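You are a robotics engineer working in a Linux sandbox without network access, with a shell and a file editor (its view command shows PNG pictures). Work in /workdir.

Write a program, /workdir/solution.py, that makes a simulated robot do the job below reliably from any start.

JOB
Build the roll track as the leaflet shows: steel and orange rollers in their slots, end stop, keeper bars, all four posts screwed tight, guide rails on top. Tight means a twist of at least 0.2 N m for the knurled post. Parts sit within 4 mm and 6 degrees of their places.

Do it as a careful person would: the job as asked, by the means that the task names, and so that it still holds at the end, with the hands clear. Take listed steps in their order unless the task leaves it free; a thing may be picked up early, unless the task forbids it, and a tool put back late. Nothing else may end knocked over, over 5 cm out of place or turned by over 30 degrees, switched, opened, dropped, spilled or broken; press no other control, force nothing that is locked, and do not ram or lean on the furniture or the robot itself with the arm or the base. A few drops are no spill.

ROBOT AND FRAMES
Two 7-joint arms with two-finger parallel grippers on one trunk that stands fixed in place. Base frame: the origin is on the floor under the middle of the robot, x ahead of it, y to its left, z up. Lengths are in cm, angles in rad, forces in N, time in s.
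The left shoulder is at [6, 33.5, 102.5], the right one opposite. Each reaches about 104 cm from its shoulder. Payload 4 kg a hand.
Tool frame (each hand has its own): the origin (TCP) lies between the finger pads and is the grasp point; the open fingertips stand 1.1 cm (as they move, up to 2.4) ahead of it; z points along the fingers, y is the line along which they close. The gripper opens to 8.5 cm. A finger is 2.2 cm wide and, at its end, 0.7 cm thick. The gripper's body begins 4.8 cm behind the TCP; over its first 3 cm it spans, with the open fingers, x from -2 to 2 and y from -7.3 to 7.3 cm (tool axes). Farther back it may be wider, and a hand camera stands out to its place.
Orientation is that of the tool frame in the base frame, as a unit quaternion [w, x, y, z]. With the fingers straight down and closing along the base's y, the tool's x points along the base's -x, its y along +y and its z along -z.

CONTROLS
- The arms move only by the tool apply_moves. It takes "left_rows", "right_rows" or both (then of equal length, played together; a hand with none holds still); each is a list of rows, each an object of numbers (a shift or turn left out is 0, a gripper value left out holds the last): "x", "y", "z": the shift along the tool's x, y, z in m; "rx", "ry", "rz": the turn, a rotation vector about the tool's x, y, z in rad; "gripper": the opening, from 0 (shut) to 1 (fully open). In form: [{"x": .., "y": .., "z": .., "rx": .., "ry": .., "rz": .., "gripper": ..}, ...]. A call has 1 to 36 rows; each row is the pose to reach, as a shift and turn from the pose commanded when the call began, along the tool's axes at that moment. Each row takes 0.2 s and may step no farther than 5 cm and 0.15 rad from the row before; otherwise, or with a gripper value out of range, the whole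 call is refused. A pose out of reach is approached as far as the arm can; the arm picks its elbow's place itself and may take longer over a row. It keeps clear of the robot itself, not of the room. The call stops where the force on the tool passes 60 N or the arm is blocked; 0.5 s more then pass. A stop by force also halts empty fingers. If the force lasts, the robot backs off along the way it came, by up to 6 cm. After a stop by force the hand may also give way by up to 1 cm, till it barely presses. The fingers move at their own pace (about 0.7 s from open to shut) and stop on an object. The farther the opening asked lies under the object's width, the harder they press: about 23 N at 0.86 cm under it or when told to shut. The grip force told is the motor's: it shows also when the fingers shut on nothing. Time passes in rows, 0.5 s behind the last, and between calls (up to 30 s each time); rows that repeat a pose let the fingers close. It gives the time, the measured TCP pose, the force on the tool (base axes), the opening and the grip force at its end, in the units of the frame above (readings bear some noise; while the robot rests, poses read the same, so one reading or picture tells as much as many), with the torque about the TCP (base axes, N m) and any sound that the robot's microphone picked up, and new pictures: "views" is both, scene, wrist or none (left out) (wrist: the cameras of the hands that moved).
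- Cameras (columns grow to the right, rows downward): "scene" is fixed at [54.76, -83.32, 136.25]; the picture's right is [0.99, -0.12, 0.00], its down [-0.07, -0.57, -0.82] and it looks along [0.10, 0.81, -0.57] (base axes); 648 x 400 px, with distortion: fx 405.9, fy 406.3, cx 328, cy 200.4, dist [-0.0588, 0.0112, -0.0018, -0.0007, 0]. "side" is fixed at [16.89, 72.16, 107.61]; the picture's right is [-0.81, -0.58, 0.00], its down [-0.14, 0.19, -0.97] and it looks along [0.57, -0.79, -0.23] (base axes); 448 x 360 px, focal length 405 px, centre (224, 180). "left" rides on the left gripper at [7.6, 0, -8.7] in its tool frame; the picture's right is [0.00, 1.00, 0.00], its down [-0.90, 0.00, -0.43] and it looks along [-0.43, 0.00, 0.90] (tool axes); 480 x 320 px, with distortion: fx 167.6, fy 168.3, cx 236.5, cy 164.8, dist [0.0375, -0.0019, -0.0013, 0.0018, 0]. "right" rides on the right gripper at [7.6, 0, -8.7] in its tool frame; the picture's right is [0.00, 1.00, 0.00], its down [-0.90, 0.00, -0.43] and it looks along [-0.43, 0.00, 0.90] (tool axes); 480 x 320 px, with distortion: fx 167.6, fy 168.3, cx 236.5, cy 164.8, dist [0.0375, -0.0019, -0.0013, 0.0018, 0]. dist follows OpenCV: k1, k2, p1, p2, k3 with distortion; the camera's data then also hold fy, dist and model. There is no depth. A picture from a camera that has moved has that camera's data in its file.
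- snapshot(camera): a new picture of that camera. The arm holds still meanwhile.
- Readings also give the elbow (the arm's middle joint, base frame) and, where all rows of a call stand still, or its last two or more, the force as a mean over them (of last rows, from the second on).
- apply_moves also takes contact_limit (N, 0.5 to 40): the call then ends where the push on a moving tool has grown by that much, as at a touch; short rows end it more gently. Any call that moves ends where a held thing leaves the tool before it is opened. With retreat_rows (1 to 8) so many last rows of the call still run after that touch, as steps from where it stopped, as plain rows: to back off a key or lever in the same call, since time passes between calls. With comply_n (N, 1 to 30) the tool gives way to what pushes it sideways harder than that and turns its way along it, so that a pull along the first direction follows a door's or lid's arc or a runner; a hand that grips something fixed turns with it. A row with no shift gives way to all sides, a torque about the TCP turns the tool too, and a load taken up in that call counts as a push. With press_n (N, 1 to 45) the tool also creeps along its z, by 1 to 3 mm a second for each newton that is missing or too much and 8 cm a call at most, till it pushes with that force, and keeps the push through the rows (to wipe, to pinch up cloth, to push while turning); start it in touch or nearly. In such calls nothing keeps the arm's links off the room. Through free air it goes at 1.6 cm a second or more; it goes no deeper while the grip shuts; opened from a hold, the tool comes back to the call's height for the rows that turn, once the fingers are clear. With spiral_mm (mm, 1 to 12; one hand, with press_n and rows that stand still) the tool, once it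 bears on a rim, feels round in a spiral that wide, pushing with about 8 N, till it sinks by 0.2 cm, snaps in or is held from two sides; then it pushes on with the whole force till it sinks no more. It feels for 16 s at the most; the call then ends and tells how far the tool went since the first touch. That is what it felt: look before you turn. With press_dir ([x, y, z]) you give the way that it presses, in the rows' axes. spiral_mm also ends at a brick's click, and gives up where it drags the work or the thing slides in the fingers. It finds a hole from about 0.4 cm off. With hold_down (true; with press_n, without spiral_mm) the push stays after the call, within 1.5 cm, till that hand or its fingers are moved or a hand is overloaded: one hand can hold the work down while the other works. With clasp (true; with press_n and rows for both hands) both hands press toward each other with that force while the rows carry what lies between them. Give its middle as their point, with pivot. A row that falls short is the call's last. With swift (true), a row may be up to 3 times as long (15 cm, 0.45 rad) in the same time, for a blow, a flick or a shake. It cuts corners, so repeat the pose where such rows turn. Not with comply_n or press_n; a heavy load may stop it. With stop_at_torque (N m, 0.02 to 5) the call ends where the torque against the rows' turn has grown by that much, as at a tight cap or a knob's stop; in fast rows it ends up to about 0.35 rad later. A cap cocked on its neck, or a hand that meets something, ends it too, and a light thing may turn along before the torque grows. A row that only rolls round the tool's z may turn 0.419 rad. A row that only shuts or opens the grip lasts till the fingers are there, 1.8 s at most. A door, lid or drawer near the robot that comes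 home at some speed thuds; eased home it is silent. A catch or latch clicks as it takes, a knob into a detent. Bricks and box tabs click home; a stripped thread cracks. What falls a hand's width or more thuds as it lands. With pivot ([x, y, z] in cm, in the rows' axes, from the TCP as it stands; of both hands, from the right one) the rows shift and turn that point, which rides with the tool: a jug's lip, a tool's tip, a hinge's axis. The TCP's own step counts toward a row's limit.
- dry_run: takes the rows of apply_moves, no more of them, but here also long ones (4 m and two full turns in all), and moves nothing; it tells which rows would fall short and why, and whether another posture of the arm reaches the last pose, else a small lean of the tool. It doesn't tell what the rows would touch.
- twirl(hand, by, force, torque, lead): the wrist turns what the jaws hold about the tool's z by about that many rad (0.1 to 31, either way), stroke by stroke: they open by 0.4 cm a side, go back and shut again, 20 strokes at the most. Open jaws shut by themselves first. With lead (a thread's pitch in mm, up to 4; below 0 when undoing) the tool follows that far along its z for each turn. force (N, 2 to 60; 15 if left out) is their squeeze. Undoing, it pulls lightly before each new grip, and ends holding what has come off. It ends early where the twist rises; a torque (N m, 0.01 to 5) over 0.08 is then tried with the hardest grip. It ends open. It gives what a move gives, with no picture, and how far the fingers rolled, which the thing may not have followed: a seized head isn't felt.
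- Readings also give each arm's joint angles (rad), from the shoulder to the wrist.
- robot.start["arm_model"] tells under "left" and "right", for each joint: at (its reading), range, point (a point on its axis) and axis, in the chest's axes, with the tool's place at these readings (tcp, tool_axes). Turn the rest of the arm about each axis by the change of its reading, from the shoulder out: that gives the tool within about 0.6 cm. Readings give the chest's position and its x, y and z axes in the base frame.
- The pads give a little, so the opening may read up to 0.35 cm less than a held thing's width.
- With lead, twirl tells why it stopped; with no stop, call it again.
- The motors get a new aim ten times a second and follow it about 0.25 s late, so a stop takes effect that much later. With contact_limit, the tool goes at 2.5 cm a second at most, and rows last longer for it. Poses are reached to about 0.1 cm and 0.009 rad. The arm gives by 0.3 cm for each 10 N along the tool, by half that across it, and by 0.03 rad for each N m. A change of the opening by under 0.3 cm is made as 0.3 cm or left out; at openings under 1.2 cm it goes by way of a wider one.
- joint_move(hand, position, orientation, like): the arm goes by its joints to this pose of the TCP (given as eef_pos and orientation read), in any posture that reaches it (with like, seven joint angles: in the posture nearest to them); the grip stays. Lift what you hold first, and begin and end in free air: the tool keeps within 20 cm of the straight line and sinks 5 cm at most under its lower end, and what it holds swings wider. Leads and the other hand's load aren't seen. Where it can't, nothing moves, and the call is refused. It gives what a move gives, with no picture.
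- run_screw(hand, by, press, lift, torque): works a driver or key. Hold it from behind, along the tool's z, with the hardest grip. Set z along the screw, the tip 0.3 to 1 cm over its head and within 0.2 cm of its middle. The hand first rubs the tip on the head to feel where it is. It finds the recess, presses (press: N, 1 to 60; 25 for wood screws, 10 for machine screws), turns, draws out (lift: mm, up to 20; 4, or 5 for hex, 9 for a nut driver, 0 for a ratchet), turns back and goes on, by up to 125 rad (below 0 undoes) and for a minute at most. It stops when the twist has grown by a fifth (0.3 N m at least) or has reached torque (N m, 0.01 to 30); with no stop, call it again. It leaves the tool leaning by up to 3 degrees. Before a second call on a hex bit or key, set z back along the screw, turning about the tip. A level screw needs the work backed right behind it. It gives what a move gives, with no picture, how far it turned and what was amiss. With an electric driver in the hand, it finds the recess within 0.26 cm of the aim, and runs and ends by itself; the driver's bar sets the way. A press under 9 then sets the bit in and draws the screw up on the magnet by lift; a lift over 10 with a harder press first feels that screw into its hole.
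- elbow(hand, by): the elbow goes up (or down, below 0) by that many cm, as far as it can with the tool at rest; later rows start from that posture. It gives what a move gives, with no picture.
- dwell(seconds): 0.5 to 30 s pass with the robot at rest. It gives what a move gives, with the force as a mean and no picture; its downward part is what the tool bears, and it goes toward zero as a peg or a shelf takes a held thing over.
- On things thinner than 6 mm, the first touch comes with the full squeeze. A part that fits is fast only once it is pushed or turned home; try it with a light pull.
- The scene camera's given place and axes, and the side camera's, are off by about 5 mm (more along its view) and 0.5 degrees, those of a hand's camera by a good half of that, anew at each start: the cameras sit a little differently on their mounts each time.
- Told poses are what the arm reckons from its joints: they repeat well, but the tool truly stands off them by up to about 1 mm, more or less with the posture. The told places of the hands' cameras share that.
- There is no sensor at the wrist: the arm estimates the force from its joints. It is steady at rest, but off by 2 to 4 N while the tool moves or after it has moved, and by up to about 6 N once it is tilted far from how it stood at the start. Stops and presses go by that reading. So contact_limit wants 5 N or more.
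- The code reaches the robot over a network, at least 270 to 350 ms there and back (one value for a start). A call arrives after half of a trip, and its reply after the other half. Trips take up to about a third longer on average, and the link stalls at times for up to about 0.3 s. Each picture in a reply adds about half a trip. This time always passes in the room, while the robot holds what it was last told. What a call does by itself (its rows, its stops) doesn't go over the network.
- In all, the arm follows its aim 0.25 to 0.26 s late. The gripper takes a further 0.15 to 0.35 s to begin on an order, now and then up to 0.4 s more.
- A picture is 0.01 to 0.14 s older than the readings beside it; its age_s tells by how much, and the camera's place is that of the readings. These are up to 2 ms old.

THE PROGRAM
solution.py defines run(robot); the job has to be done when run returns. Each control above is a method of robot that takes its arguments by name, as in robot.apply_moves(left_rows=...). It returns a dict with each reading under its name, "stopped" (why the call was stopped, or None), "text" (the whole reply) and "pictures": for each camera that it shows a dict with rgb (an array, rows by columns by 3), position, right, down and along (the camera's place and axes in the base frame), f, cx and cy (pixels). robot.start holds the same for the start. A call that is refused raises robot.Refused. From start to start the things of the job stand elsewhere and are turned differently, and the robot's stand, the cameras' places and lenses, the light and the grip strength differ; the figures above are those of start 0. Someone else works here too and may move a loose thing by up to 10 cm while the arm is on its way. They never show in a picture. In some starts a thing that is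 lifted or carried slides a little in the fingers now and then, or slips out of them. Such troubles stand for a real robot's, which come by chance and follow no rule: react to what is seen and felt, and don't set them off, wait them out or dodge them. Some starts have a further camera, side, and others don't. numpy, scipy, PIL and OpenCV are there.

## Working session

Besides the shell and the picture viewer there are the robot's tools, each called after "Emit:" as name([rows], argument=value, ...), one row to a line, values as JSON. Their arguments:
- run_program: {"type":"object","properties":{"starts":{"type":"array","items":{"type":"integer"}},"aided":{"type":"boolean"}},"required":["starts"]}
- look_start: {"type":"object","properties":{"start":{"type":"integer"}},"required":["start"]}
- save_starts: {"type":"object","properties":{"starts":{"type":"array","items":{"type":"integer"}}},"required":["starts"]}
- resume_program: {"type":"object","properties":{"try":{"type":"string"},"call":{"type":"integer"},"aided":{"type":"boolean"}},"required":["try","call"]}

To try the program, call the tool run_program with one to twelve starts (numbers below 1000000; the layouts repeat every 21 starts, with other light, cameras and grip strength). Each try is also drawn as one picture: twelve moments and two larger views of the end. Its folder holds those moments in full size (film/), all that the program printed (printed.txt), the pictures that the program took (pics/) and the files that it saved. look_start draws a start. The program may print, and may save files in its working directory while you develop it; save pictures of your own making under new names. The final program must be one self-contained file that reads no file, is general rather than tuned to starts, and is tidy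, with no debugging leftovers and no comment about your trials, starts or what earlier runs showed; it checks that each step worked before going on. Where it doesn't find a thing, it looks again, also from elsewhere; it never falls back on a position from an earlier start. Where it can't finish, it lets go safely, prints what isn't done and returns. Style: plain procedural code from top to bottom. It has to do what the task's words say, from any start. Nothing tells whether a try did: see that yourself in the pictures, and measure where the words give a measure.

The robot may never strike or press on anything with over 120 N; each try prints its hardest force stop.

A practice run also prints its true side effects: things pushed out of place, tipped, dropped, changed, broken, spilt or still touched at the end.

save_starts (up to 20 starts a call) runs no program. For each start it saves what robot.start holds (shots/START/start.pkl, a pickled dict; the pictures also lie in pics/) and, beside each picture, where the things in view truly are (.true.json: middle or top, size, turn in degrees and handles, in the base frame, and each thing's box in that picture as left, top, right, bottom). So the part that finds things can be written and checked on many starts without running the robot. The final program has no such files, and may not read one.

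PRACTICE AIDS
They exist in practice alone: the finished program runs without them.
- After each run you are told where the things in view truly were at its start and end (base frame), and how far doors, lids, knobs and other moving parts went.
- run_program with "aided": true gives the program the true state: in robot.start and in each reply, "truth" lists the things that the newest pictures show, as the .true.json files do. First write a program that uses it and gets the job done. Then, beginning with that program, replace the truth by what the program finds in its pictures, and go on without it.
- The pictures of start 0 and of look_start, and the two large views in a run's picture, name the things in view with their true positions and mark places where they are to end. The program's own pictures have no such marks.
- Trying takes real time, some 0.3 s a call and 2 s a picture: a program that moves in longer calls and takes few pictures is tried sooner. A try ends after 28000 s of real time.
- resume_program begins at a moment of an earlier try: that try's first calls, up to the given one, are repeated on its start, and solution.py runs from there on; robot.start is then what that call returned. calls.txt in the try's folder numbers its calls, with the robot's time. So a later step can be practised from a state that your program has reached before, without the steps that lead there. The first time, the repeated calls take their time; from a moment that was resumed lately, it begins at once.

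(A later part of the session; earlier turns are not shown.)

```bash
cd /workdir; cat src/c_arms.py src/e_run.py src/devtail.py exp2.py mk.sh
```

```text
# ---------------------------------------------------------------- arms

POSTURE = [0.0, 0.8, -0.4, 1.0, 0.2, 1.35, 1.2]


def read(reply):
    """Keeps the poses of the tools and of what they hold up to date."""
    world["reply"] = reply
    for hand in SIDE:
        w, x, y, z = reply[hand + "_orientation"]
        world["tool"][hand] = rigid(reply[hand + "_eef_pos"], Rotation.from_quat([x, y, z, w]).as_rotvec())
        for part in load(hand):
            part["pose"] = world["tool"][hand] @ part["grip"]
            if opening(hand) < part["width"] - 0.5:
                let_go(part)
                part["lost"] = True
                raise Setback("the %s slipped out of the fingers" % part["kind"])
    return reply


def call(control, **arguments):
    return read(getattr(world["robot"], control)(**arguments))


def load(hand):
    return [part for part in world["parts"] if part.get("hand") == hand]


def let_go(part):
    part["hand"] = None


def opening(hand):
    return world["reply"][hand + "_width"]


def row(step=np.eye(4), width=None):
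    values = dict(zip(("x", "y", "z", "rx", "ry", "rz"), np.r_[step[:3, 3] / 100, turn_of(step)].tolist()))
    return values if width is None else {**values, "gripper": float(np.clip(width / 8.5, 0, 1))}


def set_opening(hand, width):
    call("apply_moves", **{hand + "_rows": [row(width=width)]})
    return opening(hand)


def look(hand):
    picture = call("apply_moves", **{hand + "_rows": [row()]}, views="wrist")["pictures"][hand]
    return make_view(hand, picture, world["tool"][hand], opening(hand))


def tool_pose(point, yaw, lean, width=8.5):
    """The tool with its fingertips at point; its camera stands out toward yaw, and its wrist leans the other way."""
    return flat(*point, yaw) @ rigid(turn=(0, -lean, 0)) @ rigid(turn=(np.pi, 0, 0)) @ rigid((0, 0, -fingertip(width)))


def twist(hand, pose):
    """How far the pose turns the wrist from the middle of its working range."""
    return wrap(yaw_of(pose) + SIDE[hand] * rad(45))


def in_reach(hand, pose):
    shoulder = np.array(world["reply"]["chest position"]) + (6, 33.5 * SIDE[hand], 0)
    return norm(apply(pose, (0, 0, -31)) - shoulder) < 72.3 and abs(twist(hand, pose)) < rad(105)


def move(goals, width=None, pace=2.5, **options):
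    """Eases the hands to their goal poses, at pace cm a row; tells whether they got there without a stop."""
    ways = {hand: inv(world["tool"][hand]) @ goal for hand, goal in goals.items()}
    count = int(np.ceil(max(max(norm(way[:3, 3]) / pace, norm(turn_of(way)) / 0.095, 2) for way in ways.values())))
    shares = np.arange(count + 1) / count
    shares = shares if "contact_limit" in options else shares ** 2 * (3 - 2 * shares)
    for first in range(0, count, 36):
        rows = {}
        for hand, way in ways.items():
            path = [rigid(way[:3, 3] * share, turn_of(way) * share) for share in shares[first:first + 37]]
            rows[hand + "_rows"] = [row(inv(path[0]) @ pose, width) for pose in path[1:]]
        reply = call("apply_moves", **rows, **options)
        if reply["stopped"] or any("out of reach" in key for key in reply):
            return False
    return True


def lower(hand, goal, limit=8):
    """Goes down gently; tells whether the hand got there. A touch counts when it is felt twice at one height."""
    height = np.inf
    while not move({hand: goal}, pace=0.5, contact_limit=limit):
        height, last = world["tool"][hand][2, 3], height
        if height > last - 0.3:
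            return False
    return True


def roll_by(hand, angle, **options):
    """Rolls the tool about its z."""
    steps = np.linspace(0, angle, int(abs(angle) / 0.2) + 2)[1:]
    return call("apply_moves", **{hand + "_rows": [{"rz": float(step)} for step in steps]}, **options)


def bear_down(hand, force):
    call("apply_moves", **{hand + "_rows": [row()] * 10}, press_n=force)


def swing(hand, goal):
    """Goes to a pose high over the bench by the joints, into the arm's working posture."""
    x, y, z, w = Rotation.from_matrix(goal[:3, :3]).as_quat().tolist()
    try:
        call("joint_move", hand=hand, position=goal[:3, 3].tolist(), orientation=[w, x, y, z], like=POSTURE)
    except world["robot"].Refused:
        move({hand: goal})


def underside(hand, pose, width=0.0):
    """Height of the lowest point of the hand and its load at this pose."""
    return min([extent(hand_shape(width), pose)[0][2]]
               + [apply(pose @ part["grip"], BODIES[part["kind"]])[:, 2].min() for part in load(hand)])


def above_all(hand, pose, room=2.2):
    """The pose, raised as far as is needed for the hand and its load to pass over everything on the bench."""
    top = bodies(others(*load(hand)))[:, 2].max(initial=BENCH + 6.6)
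    return raised(pose, max(0.0, top + room - underside(hand, pose)))


def lift(hand, room=2.2):
    goal = above_all(hand, world["tool"][hand], room)
    if goal[2, 3] > world["tool"][hand][2, 3] + 0.6:
        move({hand: goal}, pace=1.5)


def fly(hand, goal, width=None):
    """Goes to a pose above everything on the bench; by the joints where the straight way fails."""
    tool = world["tool"][hand]
    turn = twist(hand, goal) - twist(hand, tool)
    if abs(turn) > 2.4:
        move({hand: flat(*tool[:3, 3], turn / 2) @ rigid(-tool[:3, 3]) @ tool})
    if not move({hand: goal}, width):
        lift(hand, 10)
        swing(hand, raised(goal, 8))
        if not move({hand: goal}, width):
            raise Setback("the %s hand did not get to its place" % hand)


def retire(hand):
    """Takes a hand out of the way."""
    rest = tool_pose((48, 42 * SIDE[hand], BENCH + 24), -SIDE[hand] * rad(45), rad(10))
    if norm((rest - world["tool"][hand])[:3, 3]) > 3:
        lift(hand)
        fly(hand, rest)


def travel(hand, goal, width=None):
    """Takes the hand over everything on the bench to goal, or to the place above it."""
    retire("left" if hand == "right" else "right")
    lift(hand)
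    fly(hand, above_all(hand, goal), width)




def build():
    """Works through the leaflet, and does again what the last look shows not to be in its place."""
    for _ in range(2 * len(LEAFLET)):
        if open_seats():
            persist(install_next)
        if not open_seats():
            persist(inspect)
        if not open_seats():
            return
    raise RuntimeError("parts do not stay in their places")


def stand_down():
    """Lays down what the hands still hold, and takes them clear of the bench."""
    for hand, step in product(SIDE, (empty, retire)):
        try:
            step(hand)
        except (Setback, RuntimeError, world["robot"].Refused) as trouble:
            print("While clearing the %s hand: %s" % (hand, trouble))


def run(robot):
    begin(robot)
    try:
        survey()
        build()
        persist(push_frame_back)
        print("The roll track is built.")
    except (Setback, RuntimeError, robot.Refused) as trouble:
        left_to_do = [kind for kind, _ in open_seats()] or ["checking the track and pushing it back"]
        print("Stopped: %s. Not done: %s." % (trouble, ", ".join(left_to_do)))
    stand_down()

# ================= dev only
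import pickle, os, sys, time, traceback
LOG = open('log.txt', 'a')
DEV = {'step': 0, 'drops': []}
def note(*a):
    with np.printoptions(suppress=True, linewidth=200):
        print(*a, file=LOG, flush=True)
class Rec:
    def __init__(s, robot, n): s.robot, s.n = robot, n; s.start = robot.start; s.Refused = robot.Refused
    def __getattr__(s, name):
        def f(**kw):
            if 'views' in kw:
                pickle.dump(state(), open('w%04d.pkl' % (s.n + 1), 'wb'))
            r = getattr(s.robot, name)(**kw); s.n += 1
            hs = [h for h in SIDE if h + '_rows' in kw or kw.get('hand') == h or kw.get('camera') == h]
            opt = {k: v for k, v in kw.items() if 'rows' not in k and k not in ('hand', 'position', 'orientation', 'like', 'press_dir')}
            note(' #%d %.0fs %s' % (s.n, r['clock'], name), opt or '', *['%s n%d %s F%s w%.2f T%s J%.1f,%.1f' % (h[0], len(kw.get(h + '_rows', '')), r[h + '_eef_pos'], r[h + '_ft_force'], r[h + '_width'], r[h + '_ft_torque'][2], r[h + '_joint angles'][2], r[h + '_joint angles'][6]) for h in hs], (r['stopped'] or '')[:40], *[k for k in r if 'reach' in k])
            if name == 'twirl' or 'spiral_mm' in kw or (r['stopped'] and 'as much as was asked' not in r['stopped']) or 'sound' in r['text']:
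                note('   TEXT', ' | '.join(l for l in r['text'].split('\n') if not l.startswith(('left_', 'right_', 'chest', 'clock')) and 'joints allow' not in l))
            if 'views' in kw:
                pickle.dump(r, open('r%04d.pkl' % s.n, 'wb'))
            return r
        return f
def state():
    return {k: v for k, v in world.items() if k not in ('robot', 'reply')}
class Halt(Exception): pass
_persist, _survey, _run, _begin, _insert = persist, survey, run, begin, insert
def persist(step):
    DEV['step'] += 1
    note('== step', DEV['step'], step.__name__, [k for k, _ in open_seats()[:1]], 'after call', world['robot'].n)
    pickle.dump((world['robot'].n, DEV['step'], state()), open('cp%02d.pkl' % DEV['step'], 'wb'))
    if DEV['step'] >= STOP: raise Halt()
    return _persist(step)
def survey():
    if 'home' not in world: _survey()
def begin(robot):
    _begin(robot); n = 0
    if robot.start['clock'] > 0:
        n, first, w = pickle.load(open('/workdir/resume.pkl', 'rb')); world.update(w); DEV['step'] = first - 1
    world['robot'] = Rec(robot, n); read(robot.start)
_tighten = tighten
def tighten(part, seat, hand):
    note('CAPTURE', hand, 'from', DEV.get('pick'), 'tool yaw %.1f' % np.degrees(yaw_of(world['tool'][hand])), 'at', seat_pose(seat)[:2, 3].round(1), 'grip', world['reply'][hand + '_grasp_force'])
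    return _tighten(part, seat, hand)
_pick = pick
def pick(part, hands):
    hand = _pick(part, hands); DEV['pick'] = (middle(part)[:2].round(1).tolist(), round(float(np.degrees(yaw_of(world['tool'][hand]))), 1)); return hand
def insert(part, seat):
    """drop test: lets the part fall on its way to the seat"""
    rng = np.random.default_rng([DEV['step'], SEED, int(abs(world['home'][0, 3]) * 10)])
    chance, s = rng.random(), min(1.0, 1.15 * rng.random())
    if chance < DROPS.get(part['kind'].split()[-1], 0) and DEV['step'] not in DEV['drops']:
        DEV['drops'].append(DEV['step']); hand = part['hand']
        retire('left' if hand == 'right' else 'right')
        lift(hand); a = world['tool'][hand]; b = above_all(hand, tool_for(part, seat_pose(seat, 2)))
        w = inv(a) @ b
        move({hand: a @ rigid(w[:3, 3] * s, turn_of(w) * s)})
        if DROPS.get('tilt') and 'roller' not in part['kind']:
            move({hand: raised(world['tool'][hand], 3) @ rigid(turn=(0.9 * SIDE[hand] * -1, 0, 0))})
        note('DROP TEST', part['kind'], round(s, 2), middle(part).round(1))
        world['robot'].apply_moves(**{hand + '_rows': [row(width=part['width'] + 1.0)]})
        set_opening(hand, 0)
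    return _insert(part, seat)
def run(robot):
    try: _run(robot)
    except Halt: pass
    except Exception:
        note(traceback.format_exc()); print(traceback.format_exc()[-200:])

def build():
    rng = np.random.default_rng(int(abs(world['home'][0, 3]) * 100))
    bars = [p for p in world['parts'] if p['kind'] in BARS]
    s = 1 if rng.random() < .5 else -1
    bars = sorted([p for p in bars if middle(p)[1] * s > 0], key=lambda p: middle(p)[0])
    def park():
        for p in bars:
            if abs(middle(p)[1]) < 25: pick(p, SIDE); set_down(p)
    persist(park)
    for cycle in range(20):
        if world['robot'].n > 290: break
        p = bars[cycle % 2]
        def drop():
            tidy()
            hand = pick(p, SIDE)
            p['hold'] = {**p['hold'], 'turn over': (0, 10, rng.uniform(62, 78))}
            x, y = parking_place(p)
            travel(hand, laying_pose(p, x, y)); move({hand: raised(laying_pose(p, x, y), 1.2)}, pace=1.2)
            let_go(p); set_opening(hand, 3); move({hand: world["tool"][hand] @ rigid((0, 0, -4))}); lift(hand)
        def fix():
            recover(); note('DROPPED', p['kind'], 'SIDE' if p['pose'][2, 2] < .9 else 'flat')
        persist(drop); persist(fix); persist(tidy)
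    raise Halt()
#!/bin/bash
cd /workdir; cat src/a_shapes.py src/b_vision.py src/c_arms.py src/d_job.py src/e_run.py src/devtail.py > solution.py; echo "STOP=${1:-99}" >> solution.py; echo "DROPS=dict(${2}); SEED=${3:-0}" >> solution.py; python3 -m py_compile solution.py
```

```bash
cd /workdir; for r in runs/029_*; do echo == $r; grep -E "DROPPED|SETBACK|plan|room|RESULT|TEST" $r/log.txt | cut -c1-170; done
```

```text
== runs/029_start103
plan guide rail left -1.36 3.2 [55.78 12.84 76.82] -88 None
plan guide rail left -1.35 3.2 [55.84 12.79 76.82] -88 None
plan keeper bar left -1.3 3.2 [60.45 18.21 76.77] -93 None
plan keeper bar left -1.3 3.2 [60.52 18.16 76.77] -93 None
plan guide rail left -1.74 3.2 [65.6  60.94 76.82] 0 None
plan guide rail left -1.74 3.2 [65.57 61.04 76.82] 0 None
DROPPED guide rail flat
plan keeper bar left -1.68 3.2 [65.61 54.98 76.76] 0 None
plan keeper bar left -1.68 3.2 [65.55 54.95 76.77] 0 None
DROPPED keeper bar flat
plan keeper bar left -1.6 3.2 [63.88 45.67 77.91] -21 None
plan keeper bar left -1.6 3.2 [63.85 45.64 77.92] -21 None
plan guide rail left -1.61 3.2 [63.49 45.84 76.8 ] -4 None
plan guide rail left -1.61 3.2 [63.46 45.8  76.8 ] -4 None
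DROPPED guide rail flat
plan keeper bar left -1.74 3.2 [65.59 60.94 76.76] 0 None
plan keeper bar left -1.74 3.2 [65.53 60.94 76.76] 0 None
DROPPED keeper bar flat
plan guide rail left -0.45 2.6 [65.38 42.58 76.8 ] -3 None
plan guide rail left -0.35 2.6 [65.34 42.55 76.8 ] -3 None
SETBACK the fingers met something on the way to the guide rail
plan guide rail left -0.43 2.6 [65.39 42.55 76.8 ] -3 None
plan guide rail left -0.37 2.6 [65.33 42.54 76.8 ] -3 None
SETBACK the fingers met something on the way to the guide rail
plan guide rail left -0.42 2.6 [65.37 42.56 76.8 ] -3 None
plan guide rail left -0.4 2.6 [65.36 42.55 76.8 ] -3 None
SETBACK the fingers met something on the way to the guide rail
plan guide rail left -0.42 2.6 [65.35 42.57 76.81] -3 None
plan guide rail left -0.39 2.6 [65.32 42.56 76.81] -3 None
SETBACK the fingers met something on the way to the guide rail
plan guide rail left -0.41 2.6 [65.35 42.57 76.8 ] -3 None
plan guide rail left -0.25 2.6 [65.35 42.51 76.8 ] -3 None
SETBACK the fingers met something on the way to the guide rail
plan guide rail left -0.34 2.6 [65.35 42.57 76.8 ] -3 None
plan guide rail left -0.25 2.6 [65.34 42.54 76.8 ] -3 None
SETBACK the fingers met something on the way to the guide rail
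plan guide rail left -0.26 2.6 [65.35 42.57 76.79] -3 None
plan guide rail left -0.17 2.6 [65.33 42.54 76.79] -3 None
SETBACK the fingers met something on the way to the guide rail
plan guide rail left -0.27 2.6 [65.35 42.57 76.8 ] -3 None
plan guide rail left -0.26 2.6 [65.36 42.56 76.8 ] -3 None
SETBACK the fingers met something on the way to the guide rail
plan guide rail left -0.31 2.6 [65.36 42.59 76.81] -3 None
plan guide rail left -0.14 2.6 [65.35 42.54 76.81] -3 None
SETBACK the fingers met something on the way to the guide rail
plan guide rail left -0.3 2.6 [65.36 42.58 76.81] -3 None
plan guide rail left -0.15 2.6 [65.33 42.54 76.81] -3 None
SETBACK the fingers met something on the way to the guide rail
plan guide rail left -0.14 2.6 [65.36 42.58 76.79] -3 None
plan guide rail left -0.13 2.6 [65.35 42.57 76.79] -3 None
SETBACK the fingers met something on the way to the guide rail
plan guide rail left -0.15 2.6 [65.35 42.59 76.8 ] -3 None
plan guide rail left -0.12 3.2 [65.33 42.56 76.81] -3 None
SETBACK the fingers met something on the way to the guide rail
plan guide rail left -0.1 3.2 [65.34 42.56 76.79] -3 None
plan guide rail left -0.1 3.2 [65.32 42.56 76.8 ] -3 None
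SETBACK the fingers met something on the way to the guide rail
plan guide rail left -0.12 2.6 [65.36 42.58 76.8 ] -3 None
plan guide rail left -0.12 3.2 [65.31 42.57 76.8 ] -3 None
SETBACK the fingers met something on the way to the guide rail
plan guide rail left -0.13 3.2 [65.37 42.57 76.79] -3 None
plan guide rail left -0.18 3.2 [65.33 42.56 76.79] -3 None
SETBACK the fingers met something on the way to the guide rail
== runs/029_start104
plan guide rail right -1.38 3.2 [ 55.67 -15.34  76.82] 90 None
plan guide rail right -1.38 3.2 [ 55.7  -15.32  76.83] 90 None
plan keeper bar right -1.32 3.2 [ 60.77 -14.41  76.77] 95 None
plan keeper bar right -1.32 3.2 [ 60.84 -14.37  76.78] 95 None
plan guide rail right -1.74 3.2 [ 65.68 -60.99  76.82] 0 None
plan guide rail right -1.74 3.2 [ 65.63 -61.04  76.82] 0 None
== runs/029_start107
plan guide rail right -1.36 3.2 [ 54.19 -12.22  76.82] 92 None
plan guide rail right -1.36 3.2 [ 54.19 -12.2   76.82] 92 None
plan keeper bar right -1.32 3.2 [ 61.95 -15.56  76.76] 82 None
plan keeper bar right -1.32 3.2 [ 61.98 -15.52  76.77] 82 None
plan guide rail right -1.71 3.2 [ 65.6  -57.96  76.82] 0 None
plan guide rail right -1.71 3.2 [ 65.61 -57.97  76.82] 0 None
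DROPPED guide rail flat
plan keeper bar right -1.65 3.2 [ 65.67 -52.    76.77] 0 None
plan keeper bar right -1.65 3.2 [ 65.67 -52.03  76.77] 0 None
== runs/029_start109
plan guide rail right -1.38 3.2 [ 55.72 -15.26  76.82] 90 None
plan guide rail right -1.38 3.2 [ 55.82 -15.22  76.82] 90 None
plan keeper bar right -1.31 3.2 [ 60.6  -18.7   76.77] 89 None
plan keeper bar right -1.3 3.2 [ 60.72 -18.69  76.77] 89 None
plan guide rail right -1.74 3.2 [ 65.53 -60.96  76.82] 0 None
plan guide rail right -1.74 3.2 [ 65.52 -60.96  76.82] -1 None
DROPPED guide rail flat
plan keeper bar right -1.68 3.2 [ 65.69 -54.92  76.78] 0 None
plan keeper bar right -1.68 3.2 [ 65.62 -54.94  76.78] 0 None
DROPPED keeper bar flat
plan keeper bar right -1.57 3.2 [ 65.62 -44.15  78.12] 10 None
plan keeper bar right -1.57 3.2 [ 65.7  -44.22  78.11] 10 None
plan guide rail right -1.57 3.2 [ 65.37 -44.05  76.84] 6 None
plan guide rail right -1.57 3.2 [ 65.41 -44.13  76.85] 6 None
SETBACK the fingers missed the guide rail
plan guide rail right -1.66 3.2 [ 63.05 -50.24  76.84] 6 None
plan guide rail right -1.66 3.2 [ 63.01 -50.29  76.84] 6 None
DROPPED guide rail flat
plan keeper bar right -1.74 3.2 [ 65.68 -60.97  76.77] 0 None
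plan keeper bar right -1.74 3.2 [ 65.57 -60.98  76.78] 0 None
DROPPED keeper bar SIDE
plan keeper bar right -1.1 2.5 [ 67.59 -39.73  77.69] 6 (0, 0, 50)
plan keeper bar right -1.1 2.5 [ 67.71 -39.77  77.69] 6 (0, 0, 50)
SETBACK the keeper bar does not yet lie as it should
plan keeper bar right -1.28 2.5 [ 66.06 -44.87  77.71] 5 (0, 0, 50)
plan keeper bar right -1.28 2.5 [ 66.05 -44.92  77.71] 5 (0, 0, 50)
SETBACK the keeper bar does not yet lie as it should
plan guide rail right -1.47 3.2 [ 67.47 -42.03  76.85] 6 None
plan guide rail right -1.47 3.2 [ 67.49 -42.07  76.85] 6 None
== runs/029_start113
plan guide rail left -1.4 3.2 [54.09 15.34 76.82] -91 None
plan guide rail left -1.4 3.2 [54.04 15.34 76.82] -91 None
plan keeper bar left -1.34 3.2 [60.62 16.16 76.77] -88 None
plan keeper bar left -1.34 3.2 [60.64 16.15 76.77] -88 None
SETBACK the fingers missed the keeper bar
plan keeper bar left -1.42 3.2 [53.78 17.49 76.77] -87 None
plan keeper bar left -1.42 3.2 [53.75 17.5  76.77] -87 None
plan guide rail left -1.74 3.2 [65.62 60.98 76.82] 0 None
plan guide rail left -1.74 3.2 [65.59 60.98 76.82] 0 None
== runs/029_start114
plan guide rail left -1.4 3.2 [56.21 17.97 76.82] -87 None
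plan guide rail left -1.4 3.2 [56.25 17.93 76.82] -87 None
plan keeper bar left -1.3 3.2 [61.52 12.75 76.77] -92 None
plan keeper bar left -1.29 3.2 [61.55 12.69 76.77] -92 None
plan guide rail left -1.74 3.2 [65.64 61.09 76.82] 0 None
plan guide rail left -1.74 3.2 [65.63 61.07 76.82] 0 None
DROPPED guide rail flat
plan keeper bar left -1.68 3.2 [65.52 54.98 76.77] 0 None
plan keeper bar left -1.68 3.2 [65.46 54.95 76.77] 0 None
DROPPED keeper bar flat
plan guide rail left -0.96 2.6 [59.47 46.69 76.82] -4 None
plan guide rail left -0.98 2.6 [59.48 46.67 76.82] -4 None
DROPPED guide rail flat
plan keeper bar left -0.91 3.2 [63.48 49.17 76.78] -8 None
plan keeper bar left -0.89 3.2 [63.54 49.19 76.78] -8 None
DROPPED keeper bar flat
plan guide rail left -0.44 2.6 [61.63 52.86 76.83] -8 None
plan guide rail left -0.41 2.6 [59.7  53.16 76.83] -8 None
SETBACK the fingers met something on the way to the guide rail
plan guide rail left -0.43 2.6 [59.67 53.16 76.82] -8 None
plan guide rail left -0.43 2.6 [61.64 52.86 76.82] -8 None
SETBACK the guide rail slipped out of the fingers
plan guide rail left -1.7 2.8 [64.11 53.68 77.56] -9 (0, 0, 50)
plan guide rail left -1.7 2.8 [64.16 53.69 77.56] -9 (0, 0, 50)
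SETBACK the guide rail does not yet lie as it should
plan guide rail left -1.6 2.8 [67.01 46.36 77.61] -1 (0, 0, 50)
plan guide rail left -1.6 2.8 [67.05 46.33 77.61] -2 (0, 0, 50)
SETBACK the guide rail does not yet lie as it should
plan guide rail left -1.55 3.2 [63.55 46.5  76.82] 0 None
plan guide rail left -1.55 3.2 [63.58 46.51 76.82] 0 None
DROPPED guide rail flat
plan keeper bar left -1.61 3.2 [62.21 50.93 76.77] -8 None
plan keeper bar left -1.61 3.2 [62.26 50.93 76.77] -8 None
DROPPED keeper bar SIDE
plan keeper bar left -0.17 1.9 [57.29 46.85 77.66] -4 (0, 0, 50)
plan keeper bar left -0.48 2.5 [64.76 46.07 77.6 ] -3 (0, 0, 50)
SETBACK the fingers missed the keeper bar
plan guide rail left -1.1 2.6 [59.23 44.82 76.81] 5 None
plan guide rail left -1.26 3.2 [57.27 44.37 76.81] 6 None
DROPPED guide rail SIDE
plan guide rail left -1.67 2.8 [66.   52.86 77.56] -7 (0, 0, 50)
plan guide rail left -1.67 2.8 [66.   52.89 77.56] -8 (0, 0, 50)
SETBACK the guide rail does not yet lie as it should
plan keeper bar left -0.67 3.2 [63.21 48.03 76.76] 0 None
plan keeper bar left -0.65 3.2 [63.2  48.03 76.76] 0 None
SETBACK the fingers met something on the way to the keeper bar
plan keeper bar left -0.68 2.6 [63.23 48.05 76.77] 0 None
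plan keeper bar left -0.65 2.6 [63.22 48.04 76.77] 0 None
SETBACK the fingers met something on the way to the keeper bar
plan keeper bar left -0.7 3.2 [57.19 48.09 76.77] 0 None
plan keeper bar left -0.64 2.6 [63.25 48.03 76.77] 0 None
SETBACK the fingers met something on the way to the keeper bar
plan keeper bar left -0.73 3.2 [57.19 48.06 76.77] 0 None
plan keeper bar left -0.7 3.2 [57.25 48.04 76.77] 0 None
SETBACK the fingers met something on the way to the keeper bar
plan keeper bar left -0.77 3.2 [61.18 48.05 76.77] 0 None
plan keeper bar left -0.76 3.2 [61.23 48.04 76.77] 0 None
SETBACK the fingers met something on the way to the keeper bar
plan keeper bar left -0.9 3.2 [63.18 48.04 76.76] 0 None
plan keeper bar left -0.99 3.2 [63.22 48.06 76.77] 0 None
SETBACK the fingers met something on the way to the keeper bar
plan keeper bar left -0.8 3.2 [63.19 48.05 76.77] 0 None
plan keeper bar left -0.8 3.2 [63.24 48.06 76.77] 0 None
DROPPED keeper bar flat
```

```bash
cd /workdir; cat src/a_shapes.py; cat ov.py
```

```text
"""Builds the roll track. Lengths are in cm, angles in rad, poses are 4 x 4 matrices in the base frame.

The parts are found and measured by fitting their shapes to the pictures of the hand cameras.
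The frame's far side lies beyond an upright hand, so the frame is drawn near for the work
and pushed back afterwards.
"""
from itertools import islice, product

import cv2
import numpy as np
from scipy.spatial.transform import Rotation

inv = np.linalg.inv
norm = np.linalg.norm
rad = np.radians

SIDE = {"left": 1, "right": -1}
BENCH = 74.0
world = {}


class Setback(Exception):
    """A step did not work out; it is tried again after a fresh look at the bench."""


# ---------------------------------------------------------------- poses

def rigid(shift=(0, 0, 0), turn=(0, 0, 0)):
    pose = np.eye(4)
    pose[:3, :3] = Rotation.from_rotvec(np.array(turn, float)).as_matrix()
    pose[:3, 3] = shift
    return pose


def flat(x, y, z, yaw=0.0):
    return rigid((x, y, z), (0, 0, yaw))


def apply(pose, points):
    return np.asarray(points, float) @ pose[:3, :3].T + pose[:3, 3]


def turn_of(pose):
    return Rotation.from_matrix(pose[:3, :3]).as_rotvec()


def yaw_of(pose):
    return np.arctan2(pose[1, 0], pose[0, 0])


def wrap(angle):
    return (angle + np.pi) % (2 * np.pi) - np.pi


def raised(pose, by):
    return rigid((0, 0, by)) @ pose


# ---------------------------------------------------------------- the kit

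def box(centre, size, colour):
    return np.array(centre, float), np.array(size, float) / 2, None, colour


def rod(centre, diameter, length, axis, colour):
    half = np.full(3, diameter / 2)
    half[axis] = length / 2
    return np.array(centre, float), half, axis, colour


def bar(length, width, height, holes, colour):
    return [box((0, 0, height / 2), (length, width, height), colour)] + [
        rod((x, 0, z), 0.93, 0.004, 2, "hole") for x in (-holes, holes) for z in (0, height)]


def roller(colour):
    return [rod((0, 0, 0), 3.6, 11.4, 0, colour), rod((0, 0, 0), 3.2, 12.0, 0, "dark"),
            rod((0, 0, 0), 0.8, 15.6, 0, "steel")]


# The frame's x runs from its blue end to its yellow end.
SLOTS = [-12.2 + 5.4 * i for i in range(5)]
STUDS = (-9.5, 6.7)
SIDES = (-7.1, 7.1)
SHANK = 1.46
TEETH = [-15.4] + [slot + s for slot in SLOTS for s in (-0.47, 0.47)] + [15.4]
SHAPES = {
    "frame": [box((0, y, 1.8), (30.8, 1.6, 3.6), "blue") for y in SIDES]
    + [box(((a + b) / 2, y, 4.05), (b - a, 1.6, 0.9), "blue")
       for y in SIDES for a, b in zip(TEETH[::2], TEETH[1::2])]
    + [rod((x, y, 5.55), 0.8, 2.1, 2, "steel") for y in SIDES for x in STUDS]
    + [box((13.9, 0, 1.5), (3.0, 12.6, 3.0), "yellow"), box((-14.2, 0, 0.7), (2.4, 12.6, 1.4), "blue")]
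    + [rod((13.9, y, 3.925), 0.66, 1.85, 2, "steel") for y in (-3.5, 3.5)],
    "steel roller": roller("steel"),
    "orange roller": roller("orange"),
    "end stop": bar(11.0, 2.2, 5.0, 3.5, "iron"),
    "keeper bar": bar(25.2, 1.6, 0.9, 8.1, "steel"),
    "guide rail": bar(25.2, 1.6, 1.2, 8.1, "green"),
    "post": [rod((0, 0, 0.75), 2.6, 1.5, 2, "brass"), rod((0, 0, 2.95), SHANK, 2.9, 2, "brass"),
             rod((0, 0, 5.2), 0.66, 1.6, 2, "brass")],
}
COUNTS = {"frame": 1, "steel roller": 3, "orange roller": 2, "end stop": 1,
          "keeper bar": 2, "guide rail": 2, "post": 4}
BARS = ("keeper bar", "guide rail")


def fingertip(width):
    """How far the fingertips stand ahead of the TCP."""
    return np.sqrt(5.71 ** 2 - (width / 2 - 0.5) ** 2) - 3.3


def gripper_shape(width):
    tip = fingertip(width)
    shape = [box((0, 0, -6.6), (4.0, 14.6, 3.0), "hand")]
    for side in (-1, 1):
        shape += [box((0, side * (width / 2 + 0.35), tip - 0.4), (2.2, 0.7, 0.8), "hand"),
                  box((0, side * (width / 2 + 0.7), tip - 2.3), (2.2, 1.4, 3.0), "hand"),
                  box((0, side * (width / 2 + 1.6), tip - 5.4), (3.8, 3.2, 3.2), "hand")]
    return shape


def hand_shape(width):
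    """The gripper with its camera and the wrist."""
    return gripper_shape(width) + [box((8.0, 0, -10.5), (4.0, 16.0, 4.5), "hand"),
                                   rod((0, 0, -21), 13.0, 22, 2, "hand")]


def corners(solid):
    signs = np.array([(x, y, z) for x in (-1, 1) for y in (-1, 1) for z in (-1, 1)])
    return solid[0] + signs * solid[1]


def extent(shape, pose=np.eye(4)):
    points = apply(pose, np.vstack([corners(solid) for solid in shape]))
    return points.min(0), points.max(0)


def filling(solid):
    """Points throughout a solid."""
    centre, half, axis, _ = solid
    points = np.stack(np.meshgrid(*[np.linspace(-h, h, 2 + int(h / 0.25)) for h in half]), -1).reshape(-1, 3)
    if axis is not None:
        across = np.arange(3) != axis
        points[:, across] /= np.maximum(norm(points[:, across] / half[across], axis=1), 1)[:, None]
    return centre + points


BOUNDS = {kind: extent(SHAPES[kind]) for kind in SHAPES}
BODIES = {kind: np.vstack([filling(solid) for solid in SHAPES[kind]]) for kind in SHAPES}


def body(part):
    return apply(part["pose"], BODIES[part["kind"]])


def middle(part):
    return apply(part["pose"], np.mean(BOUNDS[part["kind"]], 0))


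def others(*parts):
    return [p for p in world["parts"] if not p.get("lost") and not any(p is q for q in parts)]


def bodies(parts):
    return np.vstack([np.zeros((0, 3))] + [body(part) for part in parts])


def loose_parts(kind=None):
    return [p for p in world["parts"] if p["kind"] != "frame" and "seat" not in p and kind in (None, p["kind"])]


def group(part):
    """The part, and with the frame all that has been fitted to it."""
    return [part] + [p for p in world["parts"] if "seat" in p and part["kind"] == "frame"]


def place(part, pose):
    part["pose"] = pose
    for fitted in group(part)[1:]:
        fitted["pose"] = pose @ fitted["seat"]


def distances(shape, pose, points):
    """How far each point is from a shape; below 0 where it lies in it."""
    local = apply(inv(pose), points)
    least = np.full(len(points), 99.0)
    for centre, half, axis, _ in shape:
        beyond = np.abs(local - centre) - half
        if axis is not None:
            across = np.arange(3) != axis
            beyond = np.c_[beyond[:, axis], norm((local - centre)[:, across], axis=1) - half[across][0]]
        least = np.minimum(least, norm(np.maximum(beyond, 0), axis=1) + np.minimum(beyond.max(1), 0))
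    return least


def clearance(shape, pose, points):
    return distances(shape, pose, points).min(initial=99.0)


def overlap(part):
    """The share of the part that would lie well inside other parts or the bench."""
    points = body(part)[::7]
    gaps = [distances(SHAPES[p["kind"]], p["pose"], points) for p in others(*group(part))]
    return np.mean(np.min(gaps + [points[:, 2] - BENCH + 0.1], 0) < -0.3)


import pickle,sys,glob
exec(''.join(open('/workdir/src/'+f).read() for f in('a_shapes.py','b_vision.py','c_arms.py','d_job.py')))
np.set_printoptions(suppress=True,linewidth=200)
def note(*a): print(*a)
def loadv(run,n,after=False):
    run=glob.glob('/workdir/runs/'+run+'*')[0]
    ws=sorted(glob.glob(run+'/w*.pkl'));f=run+'/w%04d.pkl'%n
    world.clear();world.update(pickle.load(open(f,'rb')))
    if not world['parts']: world.update(pickle.load(open(run+'/cp01.pkl','rb'))[2])
    r=read(pickle.load(open(run+'/r%04d.pkl'%n,'rb')))
    h=list(r['pictures'])[0];return make_view(h,r['pictures'][h],world['tool'][h],opening(h))
def draw(v,parts=None,k=1.5,crop=None):
    im=cv2.resize(v['image'],None,fx=k,fy=k,interpolation=cv2.INTER_CUBIC)[:,:,::-1].clip(0,255)
    im=(255*(im/255)**.8).astype('u1').copy()
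    for p in (world['parts'] if parts is None else parts):
        l=visible_edges(p,v,world['parts'])[0]
        if len(l):
          for q in project(v,apply(p['pose'],l)):
            x,y=int(round((q[0]+.5)*k-.5)),int(round((q[1]+.5)*k-.5));im[y:y+1+(k>2),x:x+1+(k>2)]=(0,0,255)
    return im
def refit(v):
    for p in world['parts']:
        if p.get('hand'): measure_grip(p,v)
    if 'frame' in world: fit([world['frame']],[v],(0.3, 0.3, 0.05, 1e-4, 1e-4, 0.02))
if __name__=='__main__':
    ims=[]
    for a in sys.argv[2:]:
        v=loadv(sys.argv[1],int(a.rstrip('rn')))
        if a.endswith('r'): refit(v)
        im=draw(v,[] if a.endswith('n') else None)[:420];cv2.putText(im,a,(5,20),0,.7,(255,255,0),2);ims.append(im)
    if len(ims)%2: ims.append(0*ims[0])
    cv2.imwrite('/workdir/pics/a.png',np.vstack([np.hstack(ims[i:i+2]) for i in range(0,len(ims),2)]))
```

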